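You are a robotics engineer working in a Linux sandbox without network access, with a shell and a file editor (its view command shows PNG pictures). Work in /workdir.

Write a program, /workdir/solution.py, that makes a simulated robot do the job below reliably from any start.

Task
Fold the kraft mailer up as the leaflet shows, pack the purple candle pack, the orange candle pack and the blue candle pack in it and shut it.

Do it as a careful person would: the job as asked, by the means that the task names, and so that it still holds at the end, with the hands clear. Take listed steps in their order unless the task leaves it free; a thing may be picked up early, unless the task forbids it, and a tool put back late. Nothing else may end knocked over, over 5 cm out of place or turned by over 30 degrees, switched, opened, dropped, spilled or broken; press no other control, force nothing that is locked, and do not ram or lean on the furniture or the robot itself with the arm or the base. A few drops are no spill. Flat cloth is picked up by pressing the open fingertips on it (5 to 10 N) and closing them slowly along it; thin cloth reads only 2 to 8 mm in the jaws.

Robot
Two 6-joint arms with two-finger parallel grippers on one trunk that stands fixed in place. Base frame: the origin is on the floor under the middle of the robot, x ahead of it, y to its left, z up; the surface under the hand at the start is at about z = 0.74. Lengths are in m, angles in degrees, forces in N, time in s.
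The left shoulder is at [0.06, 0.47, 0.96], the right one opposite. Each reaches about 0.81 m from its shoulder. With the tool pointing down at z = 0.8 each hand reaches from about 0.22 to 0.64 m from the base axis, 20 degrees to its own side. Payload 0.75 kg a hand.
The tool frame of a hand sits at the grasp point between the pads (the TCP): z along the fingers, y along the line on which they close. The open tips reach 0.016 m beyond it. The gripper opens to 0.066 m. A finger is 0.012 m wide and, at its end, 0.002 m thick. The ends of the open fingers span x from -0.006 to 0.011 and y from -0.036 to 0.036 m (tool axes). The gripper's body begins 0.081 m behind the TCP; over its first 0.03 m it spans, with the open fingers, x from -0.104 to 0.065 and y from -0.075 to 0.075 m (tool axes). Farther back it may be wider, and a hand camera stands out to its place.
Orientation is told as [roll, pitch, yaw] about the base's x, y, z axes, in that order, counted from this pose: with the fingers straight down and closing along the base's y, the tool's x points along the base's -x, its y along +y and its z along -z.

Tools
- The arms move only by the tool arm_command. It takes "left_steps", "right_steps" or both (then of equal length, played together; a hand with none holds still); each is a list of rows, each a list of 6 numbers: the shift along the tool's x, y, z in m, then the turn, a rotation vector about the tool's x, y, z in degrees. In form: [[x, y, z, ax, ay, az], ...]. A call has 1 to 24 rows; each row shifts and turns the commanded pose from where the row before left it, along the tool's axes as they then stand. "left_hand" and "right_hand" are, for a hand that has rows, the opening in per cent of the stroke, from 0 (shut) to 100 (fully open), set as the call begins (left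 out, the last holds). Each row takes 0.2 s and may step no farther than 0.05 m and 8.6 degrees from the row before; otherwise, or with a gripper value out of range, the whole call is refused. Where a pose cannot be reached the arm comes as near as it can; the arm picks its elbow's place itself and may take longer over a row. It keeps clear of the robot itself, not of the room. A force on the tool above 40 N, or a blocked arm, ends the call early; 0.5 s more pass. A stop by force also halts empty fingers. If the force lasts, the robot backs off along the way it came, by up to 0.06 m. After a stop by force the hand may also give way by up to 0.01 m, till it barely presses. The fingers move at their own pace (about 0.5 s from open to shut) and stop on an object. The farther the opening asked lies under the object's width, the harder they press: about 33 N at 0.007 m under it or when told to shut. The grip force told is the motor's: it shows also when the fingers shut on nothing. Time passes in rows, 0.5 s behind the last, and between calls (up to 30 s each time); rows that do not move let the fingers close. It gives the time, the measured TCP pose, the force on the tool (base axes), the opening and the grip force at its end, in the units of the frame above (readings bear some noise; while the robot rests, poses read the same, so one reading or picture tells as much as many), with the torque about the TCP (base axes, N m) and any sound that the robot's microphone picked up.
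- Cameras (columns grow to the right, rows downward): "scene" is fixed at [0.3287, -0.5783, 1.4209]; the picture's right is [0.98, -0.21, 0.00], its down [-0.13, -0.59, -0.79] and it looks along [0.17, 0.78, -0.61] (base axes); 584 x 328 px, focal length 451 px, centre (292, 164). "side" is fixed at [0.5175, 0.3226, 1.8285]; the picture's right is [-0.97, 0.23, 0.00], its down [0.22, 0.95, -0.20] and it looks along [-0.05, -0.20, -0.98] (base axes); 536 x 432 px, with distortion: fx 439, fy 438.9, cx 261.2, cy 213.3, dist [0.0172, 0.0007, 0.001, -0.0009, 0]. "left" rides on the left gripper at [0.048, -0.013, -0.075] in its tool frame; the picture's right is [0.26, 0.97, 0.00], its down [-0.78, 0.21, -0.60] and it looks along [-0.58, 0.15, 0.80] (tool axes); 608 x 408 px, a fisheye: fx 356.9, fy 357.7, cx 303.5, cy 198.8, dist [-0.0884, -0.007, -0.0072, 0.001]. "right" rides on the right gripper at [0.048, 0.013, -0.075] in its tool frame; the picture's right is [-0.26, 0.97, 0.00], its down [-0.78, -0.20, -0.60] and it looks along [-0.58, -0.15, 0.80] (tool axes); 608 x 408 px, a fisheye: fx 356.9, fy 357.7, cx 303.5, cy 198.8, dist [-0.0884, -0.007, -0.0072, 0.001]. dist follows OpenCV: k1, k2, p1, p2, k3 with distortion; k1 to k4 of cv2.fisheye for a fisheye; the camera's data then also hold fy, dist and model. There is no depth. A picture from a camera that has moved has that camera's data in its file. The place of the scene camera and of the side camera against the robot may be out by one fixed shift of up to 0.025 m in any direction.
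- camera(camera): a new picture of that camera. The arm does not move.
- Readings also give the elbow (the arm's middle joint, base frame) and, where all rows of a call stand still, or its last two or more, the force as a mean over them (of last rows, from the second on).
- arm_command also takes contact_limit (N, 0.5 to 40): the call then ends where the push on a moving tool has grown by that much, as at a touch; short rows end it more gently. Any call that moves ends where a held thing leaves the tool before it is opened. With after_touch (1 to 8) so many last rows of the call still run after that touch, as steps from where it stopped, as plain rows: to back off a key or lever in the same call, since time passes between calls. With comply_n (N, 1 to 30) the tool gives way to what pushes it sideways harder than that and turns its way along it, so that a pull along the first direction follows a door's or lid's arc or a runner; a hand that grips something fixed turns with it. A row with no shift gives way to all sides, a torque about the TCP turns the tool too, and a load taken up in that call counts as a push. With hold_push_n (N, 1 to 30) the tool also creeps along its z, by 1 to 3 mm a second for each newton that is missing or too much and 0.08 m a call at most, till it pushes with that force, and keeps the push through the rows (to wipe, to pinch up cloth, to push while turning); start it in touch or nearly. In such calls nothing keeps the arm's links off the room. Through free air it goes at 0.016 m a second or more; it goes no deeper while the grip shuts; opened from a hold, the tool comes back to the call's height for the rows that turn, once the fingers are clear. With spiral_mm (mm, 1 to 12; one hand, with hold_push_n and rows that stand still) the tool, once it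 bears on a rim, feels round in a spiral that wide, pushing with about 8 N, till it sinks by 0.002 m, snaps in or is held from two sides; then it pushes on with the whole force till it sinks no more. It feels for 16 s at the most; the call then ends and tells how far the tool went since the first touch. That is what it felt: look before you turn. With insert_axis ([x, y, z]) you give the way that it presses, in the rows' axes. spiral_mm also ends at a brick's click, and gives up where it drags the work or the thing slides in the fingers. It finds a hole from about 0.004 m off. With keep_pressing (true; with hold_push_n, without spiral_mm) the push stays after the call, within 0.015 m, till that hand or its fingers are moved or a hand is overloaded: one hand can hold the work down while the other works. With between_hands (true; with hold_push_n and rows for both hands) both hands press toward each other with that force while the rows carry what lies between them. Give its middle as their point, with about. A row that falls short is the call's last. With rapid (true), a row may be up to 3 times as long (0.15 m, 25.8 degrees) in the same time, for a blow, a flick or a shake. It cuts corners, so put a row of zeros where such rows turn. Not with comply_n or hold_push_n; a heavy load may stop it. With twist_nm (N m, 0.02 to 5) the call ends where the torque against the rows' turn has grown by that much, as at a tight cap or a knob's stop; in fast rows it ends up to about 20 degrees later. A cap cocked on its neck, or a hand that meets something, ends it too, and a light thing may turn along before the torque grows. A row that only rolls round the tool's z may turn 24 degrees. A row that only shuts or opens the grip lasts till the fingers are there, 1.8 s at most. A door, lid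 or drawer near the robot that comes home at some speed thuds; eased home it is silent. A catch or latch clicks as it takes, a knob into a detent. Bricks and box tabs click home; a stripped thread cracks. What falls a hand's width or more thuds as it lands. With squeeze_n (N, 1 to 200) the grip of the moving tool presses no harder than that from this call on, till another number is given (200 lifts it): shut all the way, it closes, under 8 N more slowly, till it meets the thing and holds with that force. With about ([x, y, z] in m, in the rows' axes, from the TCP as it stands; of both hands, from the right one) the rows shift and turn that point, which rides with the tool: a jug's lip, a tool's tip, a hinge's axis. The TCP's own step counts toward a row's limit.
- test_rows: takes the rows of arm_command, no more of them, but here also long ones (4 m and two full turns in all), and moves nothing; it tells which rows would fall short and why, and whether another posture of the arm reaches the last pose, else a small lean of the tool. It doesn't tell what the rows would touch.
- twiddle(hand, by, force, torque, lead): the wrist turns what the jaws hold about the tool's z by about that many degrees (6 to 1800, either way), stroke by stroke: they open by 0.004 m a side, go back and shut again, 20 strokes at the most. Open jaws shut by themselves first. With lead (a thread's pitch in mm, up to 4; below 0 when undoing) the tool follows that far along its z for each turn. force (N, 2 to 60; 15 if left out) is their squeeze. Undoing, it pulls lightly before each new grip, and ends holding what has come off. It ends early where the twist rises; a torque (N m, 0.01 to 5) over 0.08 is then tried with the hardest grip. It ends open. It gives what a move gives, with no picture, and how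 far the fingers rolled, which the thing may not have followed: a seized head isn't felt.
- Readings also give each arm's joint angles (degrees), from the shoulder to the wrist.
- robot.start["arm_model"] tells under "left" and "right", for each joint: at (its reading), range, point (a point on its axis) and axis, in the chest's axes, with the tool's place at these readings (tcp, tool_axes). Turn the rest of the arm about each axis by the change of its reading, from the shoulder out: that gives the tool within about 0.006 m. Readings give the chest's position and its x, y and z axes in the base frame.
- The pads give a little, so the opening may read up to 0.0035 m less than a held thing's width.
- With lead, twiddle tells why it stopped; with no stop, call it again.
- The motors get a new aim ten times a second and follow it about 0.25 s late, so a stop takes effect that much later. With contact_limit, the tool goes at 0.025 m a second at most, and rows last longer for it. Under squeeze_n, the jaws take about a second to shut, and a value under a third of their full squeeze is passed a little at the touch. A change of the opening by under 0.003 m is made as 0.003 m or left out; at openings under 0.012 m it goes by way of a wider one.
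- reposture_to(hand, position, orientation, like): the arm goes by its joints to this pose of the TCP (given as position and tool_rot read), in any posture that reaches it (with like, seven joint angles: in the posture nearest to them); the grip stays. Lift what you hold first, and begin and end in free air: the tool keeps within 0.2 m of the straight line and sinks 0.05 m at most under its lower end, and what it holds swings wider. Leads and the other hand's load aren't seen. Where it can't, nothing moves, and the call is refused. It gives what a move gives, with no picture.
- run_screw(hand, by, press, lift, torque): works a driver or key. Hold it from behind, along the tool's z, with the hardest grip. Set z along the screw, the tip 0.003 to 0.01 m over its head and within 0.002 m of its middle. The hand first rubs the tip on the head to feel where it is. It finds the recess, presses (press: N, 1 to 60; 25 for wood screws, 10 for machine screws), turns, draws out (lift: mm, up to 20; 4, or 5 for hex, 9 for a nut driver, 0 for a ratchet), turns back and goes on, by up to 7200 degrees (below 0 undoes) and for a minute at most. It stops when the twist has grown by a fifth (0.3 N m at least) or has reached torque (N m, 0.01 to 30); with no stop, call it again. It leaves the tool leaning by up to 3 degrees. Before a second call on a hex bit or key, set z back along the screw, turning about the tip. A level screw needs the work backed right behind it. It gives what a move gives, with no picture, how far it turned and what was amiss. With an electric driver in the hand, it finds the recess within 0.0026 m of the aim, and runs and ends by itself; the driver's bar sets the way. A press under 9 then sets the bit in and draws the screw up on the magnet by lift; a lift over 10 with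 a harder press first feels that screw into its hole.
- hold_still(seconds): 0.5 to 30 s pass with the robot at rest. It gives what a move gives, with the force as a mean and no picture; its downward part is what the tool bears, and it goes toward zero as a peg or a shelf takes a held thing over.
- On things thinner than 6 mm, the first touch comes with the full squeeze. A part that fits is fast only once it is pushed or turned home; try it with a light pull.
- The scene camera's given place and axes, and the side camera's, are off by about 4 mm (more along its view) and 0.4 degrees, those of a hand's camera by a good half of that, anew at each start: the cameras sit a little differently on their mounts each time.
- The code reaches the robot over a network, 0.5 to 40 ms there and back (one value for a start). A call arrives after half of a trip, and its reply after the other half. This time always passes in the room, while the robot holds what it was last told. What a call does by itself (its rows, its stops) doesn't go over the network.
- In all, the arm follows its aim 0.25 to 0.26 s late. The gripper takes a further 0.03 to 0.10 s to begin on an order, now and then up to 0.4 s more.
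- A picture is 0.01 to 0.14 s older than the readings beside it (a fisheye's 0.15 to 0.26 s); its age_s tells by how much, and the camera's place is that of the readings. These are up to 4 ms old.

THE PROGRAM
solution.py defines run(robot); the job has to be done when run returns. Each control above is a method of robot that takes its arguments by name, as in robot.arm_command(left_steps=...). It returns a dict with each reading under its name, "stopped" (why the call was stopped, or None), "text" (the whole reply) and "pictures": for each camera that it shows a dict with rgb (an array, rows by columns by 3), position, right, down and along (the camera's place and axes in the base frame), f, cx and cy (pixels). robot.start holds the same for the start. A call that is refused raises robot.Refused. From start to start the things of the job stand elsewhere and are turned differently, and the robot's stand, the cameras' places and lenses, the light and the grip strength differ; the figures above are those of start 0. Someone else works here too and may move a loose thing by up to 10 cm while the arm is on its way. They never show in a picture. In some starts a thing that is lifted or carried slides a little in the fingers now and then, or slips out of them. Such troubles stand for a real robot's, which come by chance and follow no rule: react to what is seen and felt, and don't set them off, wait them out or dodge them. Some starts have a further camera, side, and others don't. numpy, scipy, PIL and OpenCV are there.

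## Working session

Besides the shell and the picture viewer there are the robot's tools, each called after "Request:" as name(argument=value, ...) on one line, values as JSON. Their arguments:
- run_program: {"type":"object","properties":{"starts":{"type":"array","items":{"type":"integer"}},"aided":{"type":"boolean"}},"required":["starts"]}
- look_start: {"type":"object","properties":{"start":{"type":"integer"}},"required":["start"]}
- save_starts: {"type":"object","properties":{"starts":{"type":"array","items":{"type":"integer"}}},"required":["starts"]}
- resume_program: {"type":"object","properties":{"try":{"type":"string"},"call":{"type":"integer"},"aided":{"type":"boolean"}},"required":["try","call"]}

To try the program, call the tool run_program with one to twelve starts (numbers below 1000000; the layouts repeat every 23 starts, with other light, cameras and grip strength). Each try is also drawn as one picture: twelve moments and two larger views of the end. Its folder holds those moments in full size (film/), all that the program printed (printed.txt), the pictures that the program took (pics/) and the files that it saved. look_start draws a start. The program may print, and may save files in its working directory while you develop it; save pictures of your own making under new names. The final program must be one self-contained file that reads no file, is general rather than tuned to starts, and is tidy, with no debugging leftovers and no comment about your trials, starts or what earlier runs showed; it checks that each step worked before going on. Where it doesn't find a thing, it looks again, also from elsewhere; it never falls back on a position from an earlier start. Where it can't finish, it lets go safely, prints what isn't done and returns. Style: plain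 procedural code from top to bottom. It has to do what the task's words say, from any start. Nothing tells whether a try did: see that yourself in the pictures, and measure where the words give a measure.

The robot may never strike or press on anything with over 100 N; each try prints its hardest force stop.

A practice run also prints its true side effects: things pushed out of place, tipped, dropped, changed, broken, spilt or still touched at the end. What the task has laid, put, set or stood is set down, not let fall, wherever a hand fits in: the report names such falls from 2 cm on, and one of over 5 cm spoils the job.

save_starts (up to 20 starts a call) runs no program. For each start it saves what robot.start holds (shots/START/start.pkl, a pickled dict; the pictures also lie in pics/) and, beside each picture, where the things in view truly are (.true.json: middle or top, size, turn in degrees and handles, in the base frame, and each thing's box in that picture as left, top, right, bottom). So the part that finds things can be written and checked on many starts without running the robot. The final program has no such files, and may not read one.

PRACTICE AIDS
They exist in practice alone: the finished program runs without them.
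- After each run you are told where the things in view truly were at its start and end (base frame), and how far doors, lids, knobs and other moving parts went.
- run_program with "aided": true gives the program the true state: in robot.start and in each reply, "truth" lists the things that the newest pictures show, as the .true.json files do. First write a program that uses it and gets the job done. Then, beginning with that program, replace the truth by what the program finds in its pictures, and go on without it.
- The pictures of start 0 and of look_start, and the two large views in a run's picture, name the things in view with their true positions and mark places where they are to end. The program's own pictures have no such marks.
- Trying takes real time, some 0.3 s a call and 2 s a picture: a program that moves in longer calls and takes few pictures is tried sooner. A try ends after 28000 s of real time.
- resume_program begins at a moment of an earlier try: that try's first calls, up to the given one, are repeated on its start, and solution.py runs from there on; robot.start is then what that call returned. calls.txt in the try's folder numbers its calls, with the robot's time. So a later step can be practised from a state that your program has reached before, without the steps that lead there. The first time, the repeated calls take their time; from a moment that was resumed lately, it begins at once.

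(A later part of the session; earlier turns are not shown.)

View /workdir/m1.png

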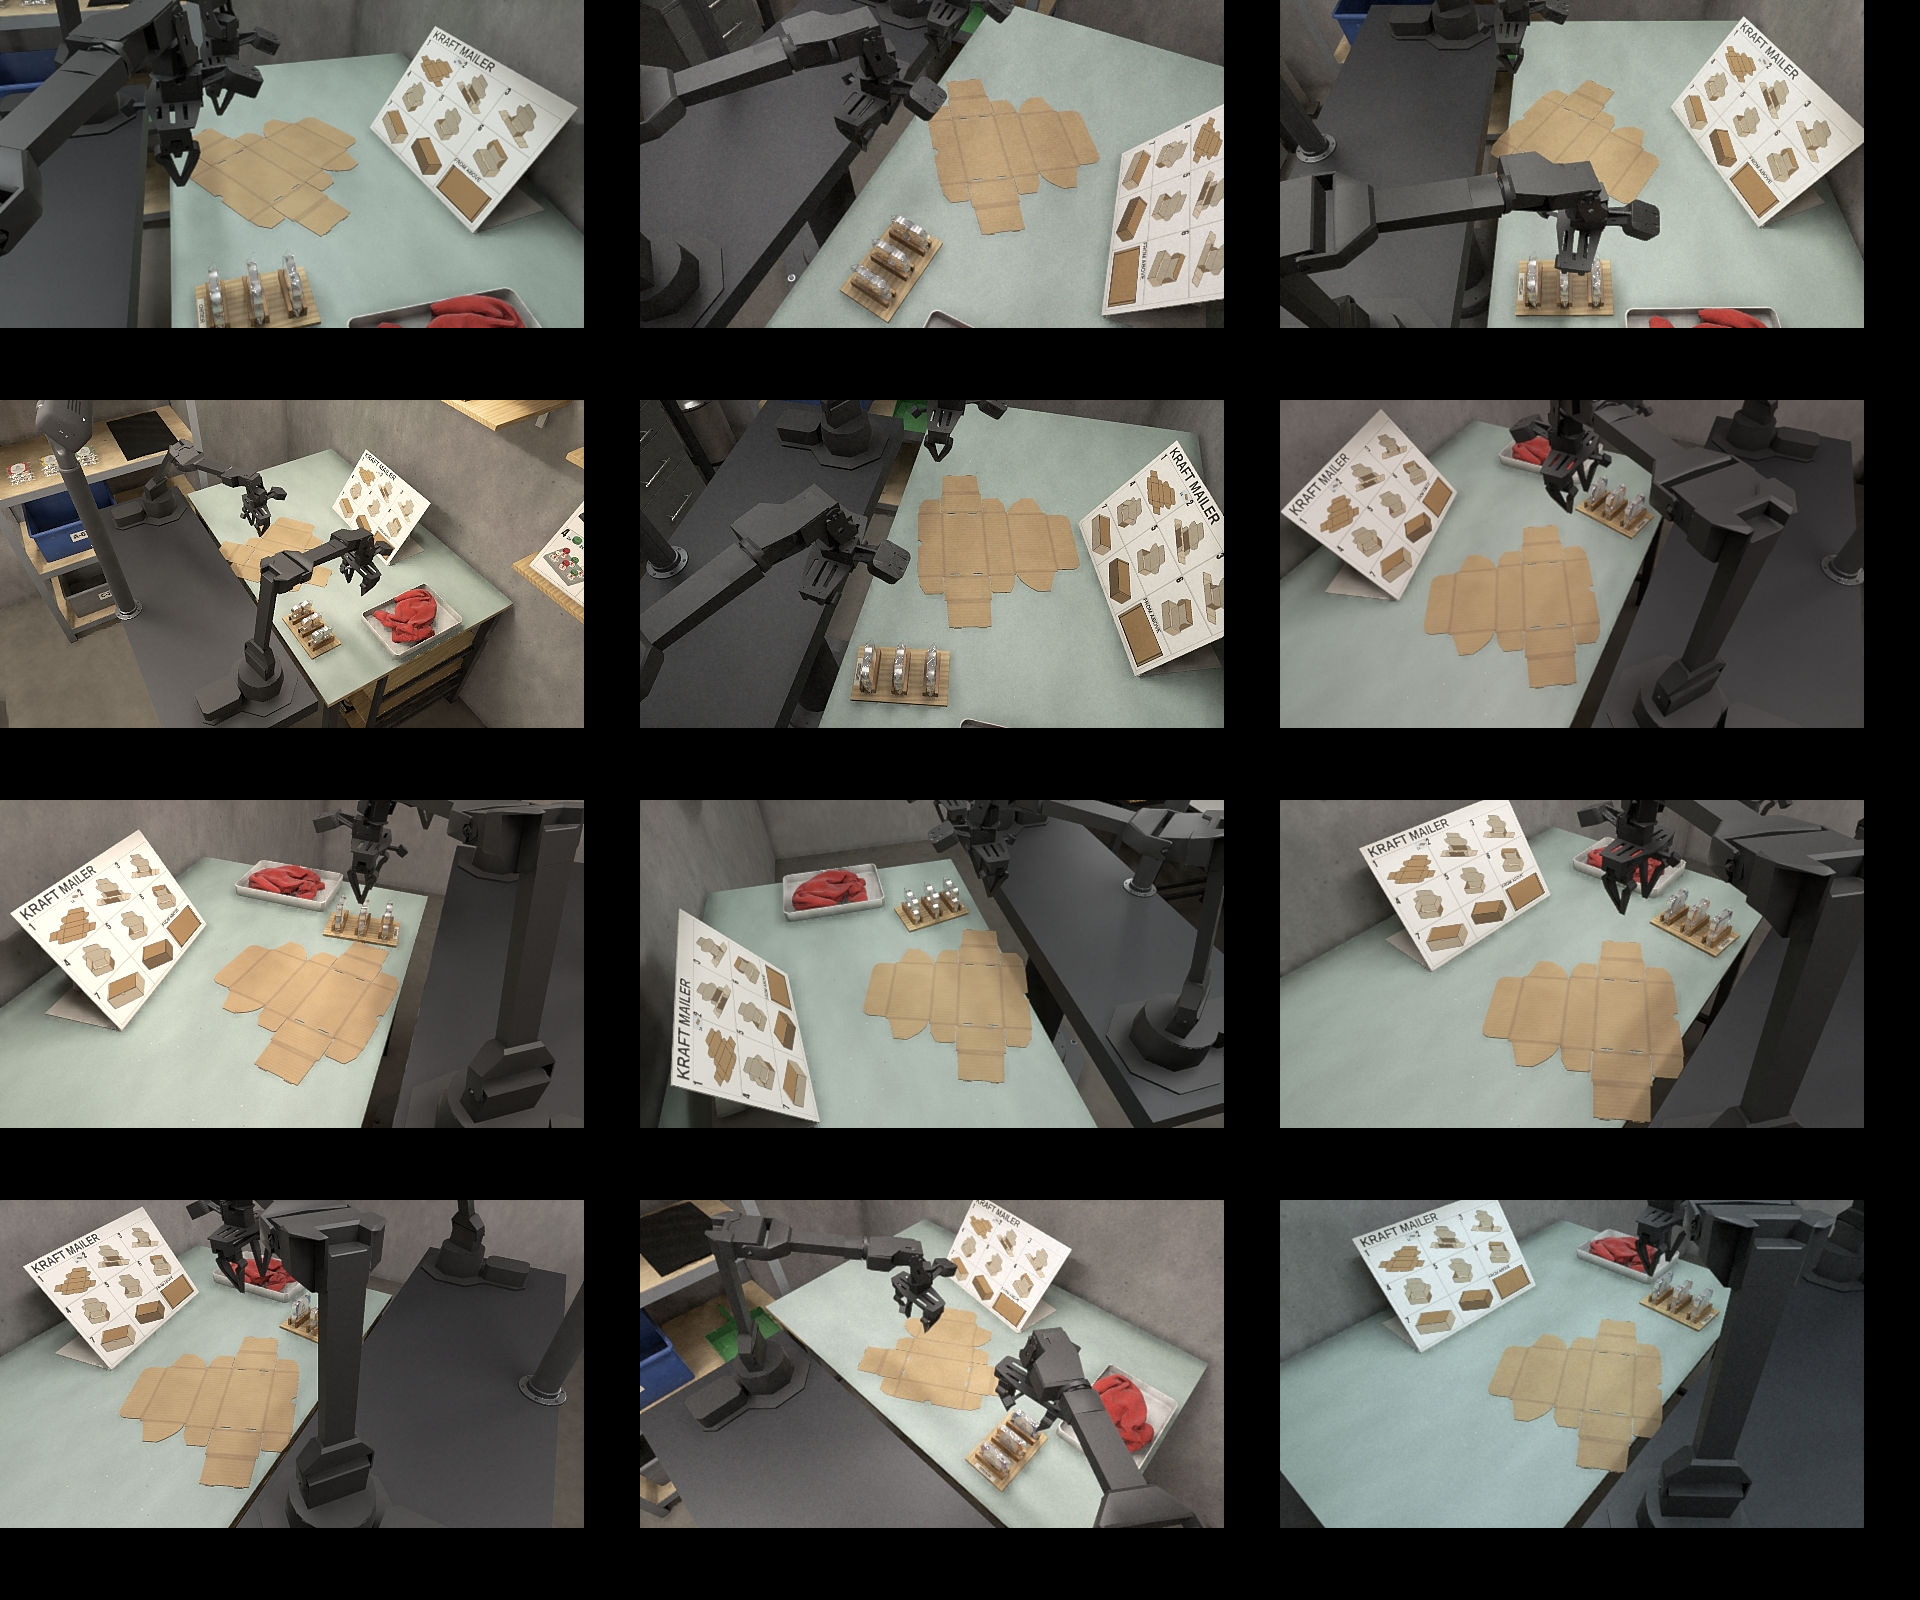

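View /workdir/m2.png

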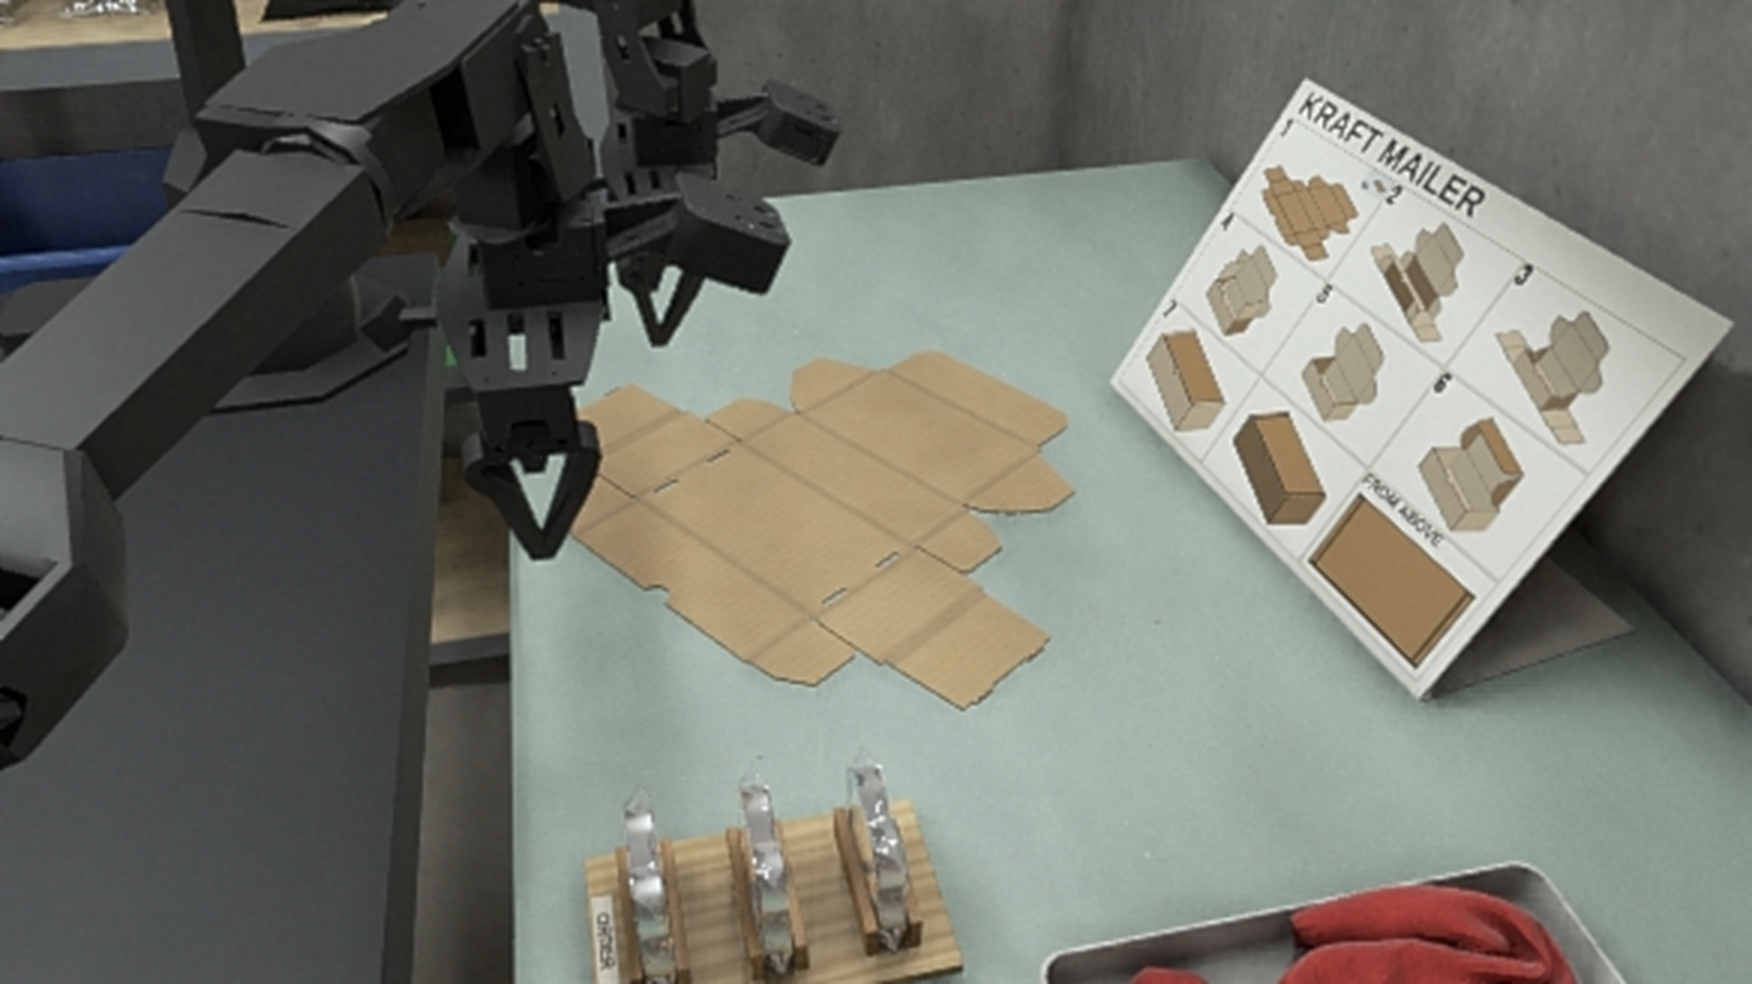

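View /workdir/m3.png

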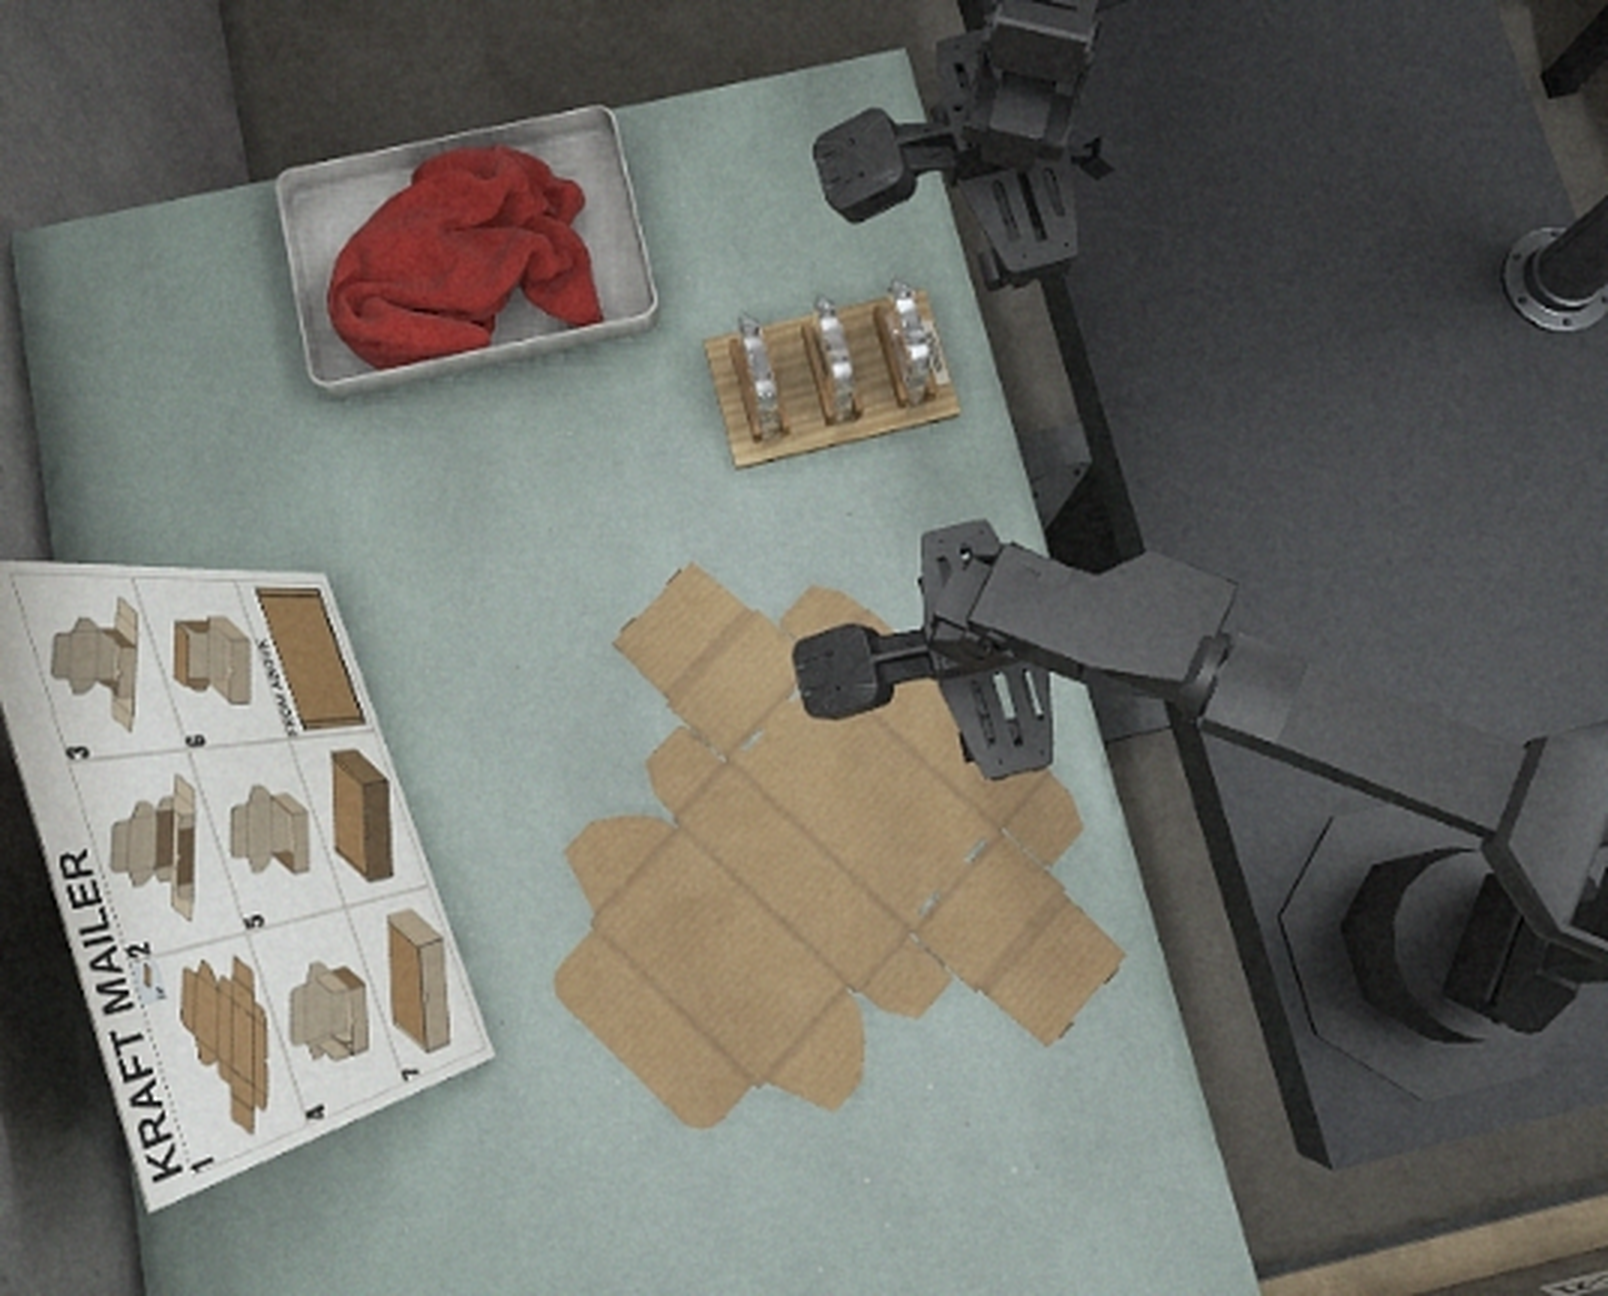

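```bash
cd /workdir; cat > geo.py <<'E'
import json,glob,pickle
import numpy as np
from collections import defaultdict
A=defaultdict(list)
for s in range(23):
    th={}
    for f in glob.glob('shots/%d/pics/*.true.json'%s):
        for t in json.load(open(f))['things']:
            k=t['name']
            if k=='candle pack': k+=str(t['centre'])
            th[k]=t
    m=th['kraft mailer']
    ins=th['kraft mailer inside']
    c=np.array(m['centre']);y=np.radians(m['yaw'])
    R=np.array([[np.cos(y),-np.sin(y),0],[np.sin(y),np.cos(y),0],[0,0,1]])
    if s>=20: print(s,m['centre'],m['yaw'],th.get('order rack'))
    for k,t in th.items():
        if k.startswith('kraft mailer '):
            for key in ['centre','pivot','top']:
                if key in t: A[k,key].append(R.T@(np.array(t[key])-c))
            if 'handles' in t: A[k,'handle'].append(R.T@(np.array(t['handles'][0])-c))
            if 'axis' in t: A[k,'axis'].append(R.T@(np.array(t['axis'])));A[k,'so'].append(t['shut_open']+[t['now']])
        elif not k.startswith(('candle','order','kraft')): print(k)
for k in sorted(A):
    a=np.array(A[k]); print(k,len(a),np.round(a.mean(0)*(1000 if k[1] not in('axis','so') else 1),1),np.round(a.std(0)*1000,1))
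E
python3 geo.py; python3 -c "
from PIL import Image
ims=[Image.open('shots/%d/pics/000_side.png'%s) for s in range(12)]
W=Image.new('RGB',(540*4,440*3))
for i,m in enumerate(ims): W.paste(m,(540*(i%4),440*(i//4)))
W.save('m1.png')
ims=[Image.open('shots/%d/pics/000_side.png'%s) for s in range(12,23)]
W=Image.new('RGB',(540*4,440*3))
for i,m in enumerate(ims): W.paste(m,(540*(i%4),440*(i//4)))
W.save('m2.png')
ims=[Image.open('shots/%d/pics/000_scene.png'%s) for s in range(12,23)]
W=Image.new('RGB',(590*3,330*4))
for i,m in enumerate(ims): W.paste(m,(590*(i%3),330*(i//3)))
W.save('m3.png')
"
```

```text
red t-shirt
red t-shirt
plastic tray
red t-shirt
red t-shirt
plastic tray
20 [0.415, 0.248, 0.741] -70.0 {'name': 'order rack', 'centre': [0.373, -0.101, 0.756], 'size': [0.12, 0.2, 0.033], 'yaw': -97.0, 'tilt': 0, 'foot_top_z': [0.74, 0.773], 'box': [-25, -86, 138, 148]}
21 [0.338, 0.256, 0.741] -67.0 {'name': 'order rack', 'centre': [0.347, -0.111, 0.756], 'size': [0.12, 0.2, 0.033], 'yaw': -94.0, 'tilt': 0, 'foot_top_z': [0.74, 0.773], 'box': [-21, -123, 152, 86]}
22 [0.385, 0.007, 0.741] -55.0 {'name': 'order rack', 'centre': [0.355, -0.292, 0.756], 'size': [0.12, 0.2, 0.033], 'yaw': -102.0, 'tilt': 0, 'foot_top_z': [0.74, 0.773], 'box': [-41, -107, 131, 136]}
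('kraft mailer back wall', 'axis') 23 [1. 0. 0.] [2.9 5.2 0. ]
('kraft mailer back wall', 'centre') 23 [ 0.  86.6  0. ] [0.6 0.4 0. ]
('kraft mailer back wall', 'pivot') 23 [-0. 54.  0.] [0.5 0.3 0. ]
('kraft mailer back wall', 'so') 23 [90.  0.  0.] [0. 0. 0.]
('kraft mailer front wall', 'axis') 23 [-1. -0.  0.] [2.9 5.2 0. ]
('kraft mailer front wall', 'centre') 23 [  0.1 -86.4   0. ] [0.5 0.4 0. ]
('kraft mailer front wall', 'pivot') 23 [ -0.  -54.1   0. ] [0.6 0.3 0. ]
('kraft mailer front wall', 'so') 23 [90.  0.  0.] [0. 0. 0.]
('kraft mailer inside', 'top') 23 [-0.1  4.   2. ] [0.4 0.4 0. ]
('kraft mailer left back ear', 'axis') 16 [-0.  1.  0.] [4.8 3.2 0. ]
('kraft mailer left back ear', 'centre') 16 [-124.    85.1    0. ] [0.5 0.6 0. ]
('kraft mailer left back ear', 'handle') 16 [-141.8   81.2    0. ] [0.6 0.6 0. ]
('kraft mailer left back ear', 'pivot') 16 [-99.9  87.1   0. ] [0.6 0.6 0. ]
('kraft mailer left back ear', 'so') 16 [90.  0.  0.] [0. 0. 0.]
('kraft mailer left front ear', 'axis') 20 [0. 1. 0.] [4.9 3.  0. ]
('kraft mailer left front ear', 'centre') 20 [-123.8  -85.2    0. ] [0.6 0.6 0. ]
('kraft mailer left front ear', 'handle') 20 [-141.9  -81.3    0. ] [0.7 0.7 0. ]
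('kraft mailer left front ear', 'pivot') 20 [-99.8 -87.2   0. ] [0.6 0.5 0. ]
('kraft mailer left front ear', 'so') 20 [90.  0.  0.] [0. 0. 0.]
('kraft mailer left inner wall', 'axis') 6 [-0.  1.  0.] [5.1 2.8 0. ]
('kraft mailer left inner wall', 'centre') 6 [-2.072e+02  1.000e-01  0.000e+00] [0.6 0.9 0. ]
('kraft mailer left inner wall', 'handle') 6 [-2.317e+02  1.000e-01  0.000e+00] [0.5 1.  0. ]
('kraft mailer left inner wall', 'pivot') 6 [-1.752e+02 -1.000e-01  0.000e+00] [0.6 0.8 0. ]
('kraft mailer left inner wall', 'so') 6 [90.  0.  0.] [0. 0. 0.]
('kraft mailer left lid wing', 'axis') 1 [-0.  1.  0.] [0. 0. 0.]
('kraft mailer left lid wing', 'centre') 1 [-116.9  170.5    0. ] [0. 0. 0.]
('kraft mailer left lid wing', 'handle') 1 [-140.7  181.4    0. ] [0. 0. 0.]
('kraft mailer left lid wing', 'pivot') 1 [-93.2 169.2   0. ] [0. 0. 0.]
('kraft mailer left lid wing', 'so') 1 [90.  0.  0.] [0. 0. 0.]
('kraft mailer left outer wall', 'axis') 20 [-0.  1.  0.] [5.3 3.  0. ]
('kraft mailer left outer wall', 'centre') 20 [-135.9   -0.     0. ] [0.5 0.7 0. ]
('kraft mailer left outer wall', 'pivot') 20 [-1.033e+02 -1.000e-01  0.000e+00] [0.5 0.5 0. ]
('kraft mailer left outer wall', 'so') 20 [90.  0.  0.] [0. 0. 0.]
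('kraft mailer left wall top', 'axis') 14 [0. 1. 0.] [5.3 2.7 0. ]
('kraft mailer left wall top', 'centre') 14 [-171.7    0.     0. ] [0.5 0.6 0. ]
('kraft mailer left wall top', 'pivot') 14 [-168.3   -0.     0. ] [0.5 0.8 0. ]
('kraft mailer left wall top', 'so') 14 [90.  0.  0.] [0. 0. 0.]
('kraft mailer lid', 'axis') 6 [1. 0. 0.] [1.9 5.  0. ]
('kraft mailer lid', 'centre') 6 [  0.  171.2   0. ] [0.8 0.1 0. ]
('kraft mailer lid', 'pivot') 6 [1.000e-01 1.187e+02 0.000e+00] [0.7 0.3 0. ]
('kraft mailer lid', 'so') 6 [90.  0.  0.] [0. 0. 0.]
('kraft mailer right back ear', 'axis') 14 [ 0. -1.  0.] [4.9 2.8 0. ]
('kraft mailer right back ear', 'centre') 14 [123.7  85.2   0. ] [0.6 0.6 0. ]
('kraft mailer right back ear', 'handle') 14 [141.9  81.3   0. ] [0.4 0.7 0. ]
('kraft mailer right back ear', 'pivot') 14 [99.8 87.2  0. ] [0.5 0.5 0. ]
('kraft mailer right back ear', 'so') 14 [90.  0.  0.] [0. 0. 0.]
('kraft mailer right front ear', 'axis') 23 [ 0. -1.  0.] [5.2 2.9 0. ]
('kraft mailer right front ear', 'centre') 23 [123.9 -85.1   0. ] [0.6 0.7 0. ]
('kraft mailer right front ear', 'handle') 23 [141.9 -81.2   0. ] [0.7 0.7 0. ]
('kraft mailer right front ear', 'pivot') 23 [ 99.9 -87.2   0. ] [0.7 0.5 0. ]
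('kraft mailer right front ear', 'so') 23 [90.  0.  0.] [0. 0. 0.]
('kraft mailer right inner wall', 'axis') 13 [-0. -1.  0.] [5.6 3.  0. ]
('kraft mailer right inner wall', 'centre') 13 [207.  -0.   0.] [0.4 1.2 0. ]
('kraft mailer right inner wall', 'handle') 13 [ 2.313e+02 -1.000e-01  0.000e+00] [0.5 1.2 0. ]
('kraft mailer right inner wall', 'pivot') 13 [ 1.753e+02 -1.000e-01  0.000e+00] [0.4 0.8 0. ]
('kraft mailer right inner wall', 'so') 13 [90.  0.  0.] [0. 0. 0.]
('kraft mailer right lid wing', 'axis') 4 [ 0. -1.  0.] [4.3 1.8 0. ]
('kraft mailer right lid wing', 'centre') 4 [115.6 171.7   0. ] [0.4 0.4 0. ]
('kraft mailer right lid wing', 'handle') 4 [139.8 182.1   0. ] [0.6 0.6 0. ]
('kraft mailer right lid wing', 'pivot') 4 [ 91.5 169.8   0. ] [0.3 0.3 0. ]
('kraft mailer right lid wing', 'so') 4 [90.  0.  0.] [0. 0. 0.]
('kraft mailer right outer wall', 'axis') 23 [ 0. -1.  0.] [5.2 2.9 0. ]
('kraft mailer right outer wall', 'centre') 23 [1.36e+02 1.00e-01 0.00e+00] [0.5 0.7 0. ]
('kraft mailer right outer wall', 'pivot') 23 [103.4  -0.    0. ] [0.4 0.6 0. ]
('kraft mailer right outer wall', 'so') 23 [90.  0.  0.] [0. 0. 0.]
('kraft mailer right wall top', 'axis') 19 [ 0. -1.  0.] [5.3 2.8 0. ]
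('kraft mailer right wall top', 'centre') 19 [ 1.72e+02 -1.00e-01  0.00e+00] [0.5 0.9 0. ]
('kraft mailer right wall top', 'pivot') 19 [168.2  -0.2   0. ] [0.5 0.9 0. ]
('kraft mailer right wall top', 'so') 19 [90.  0.  0.] [0. 0. 0.]
```

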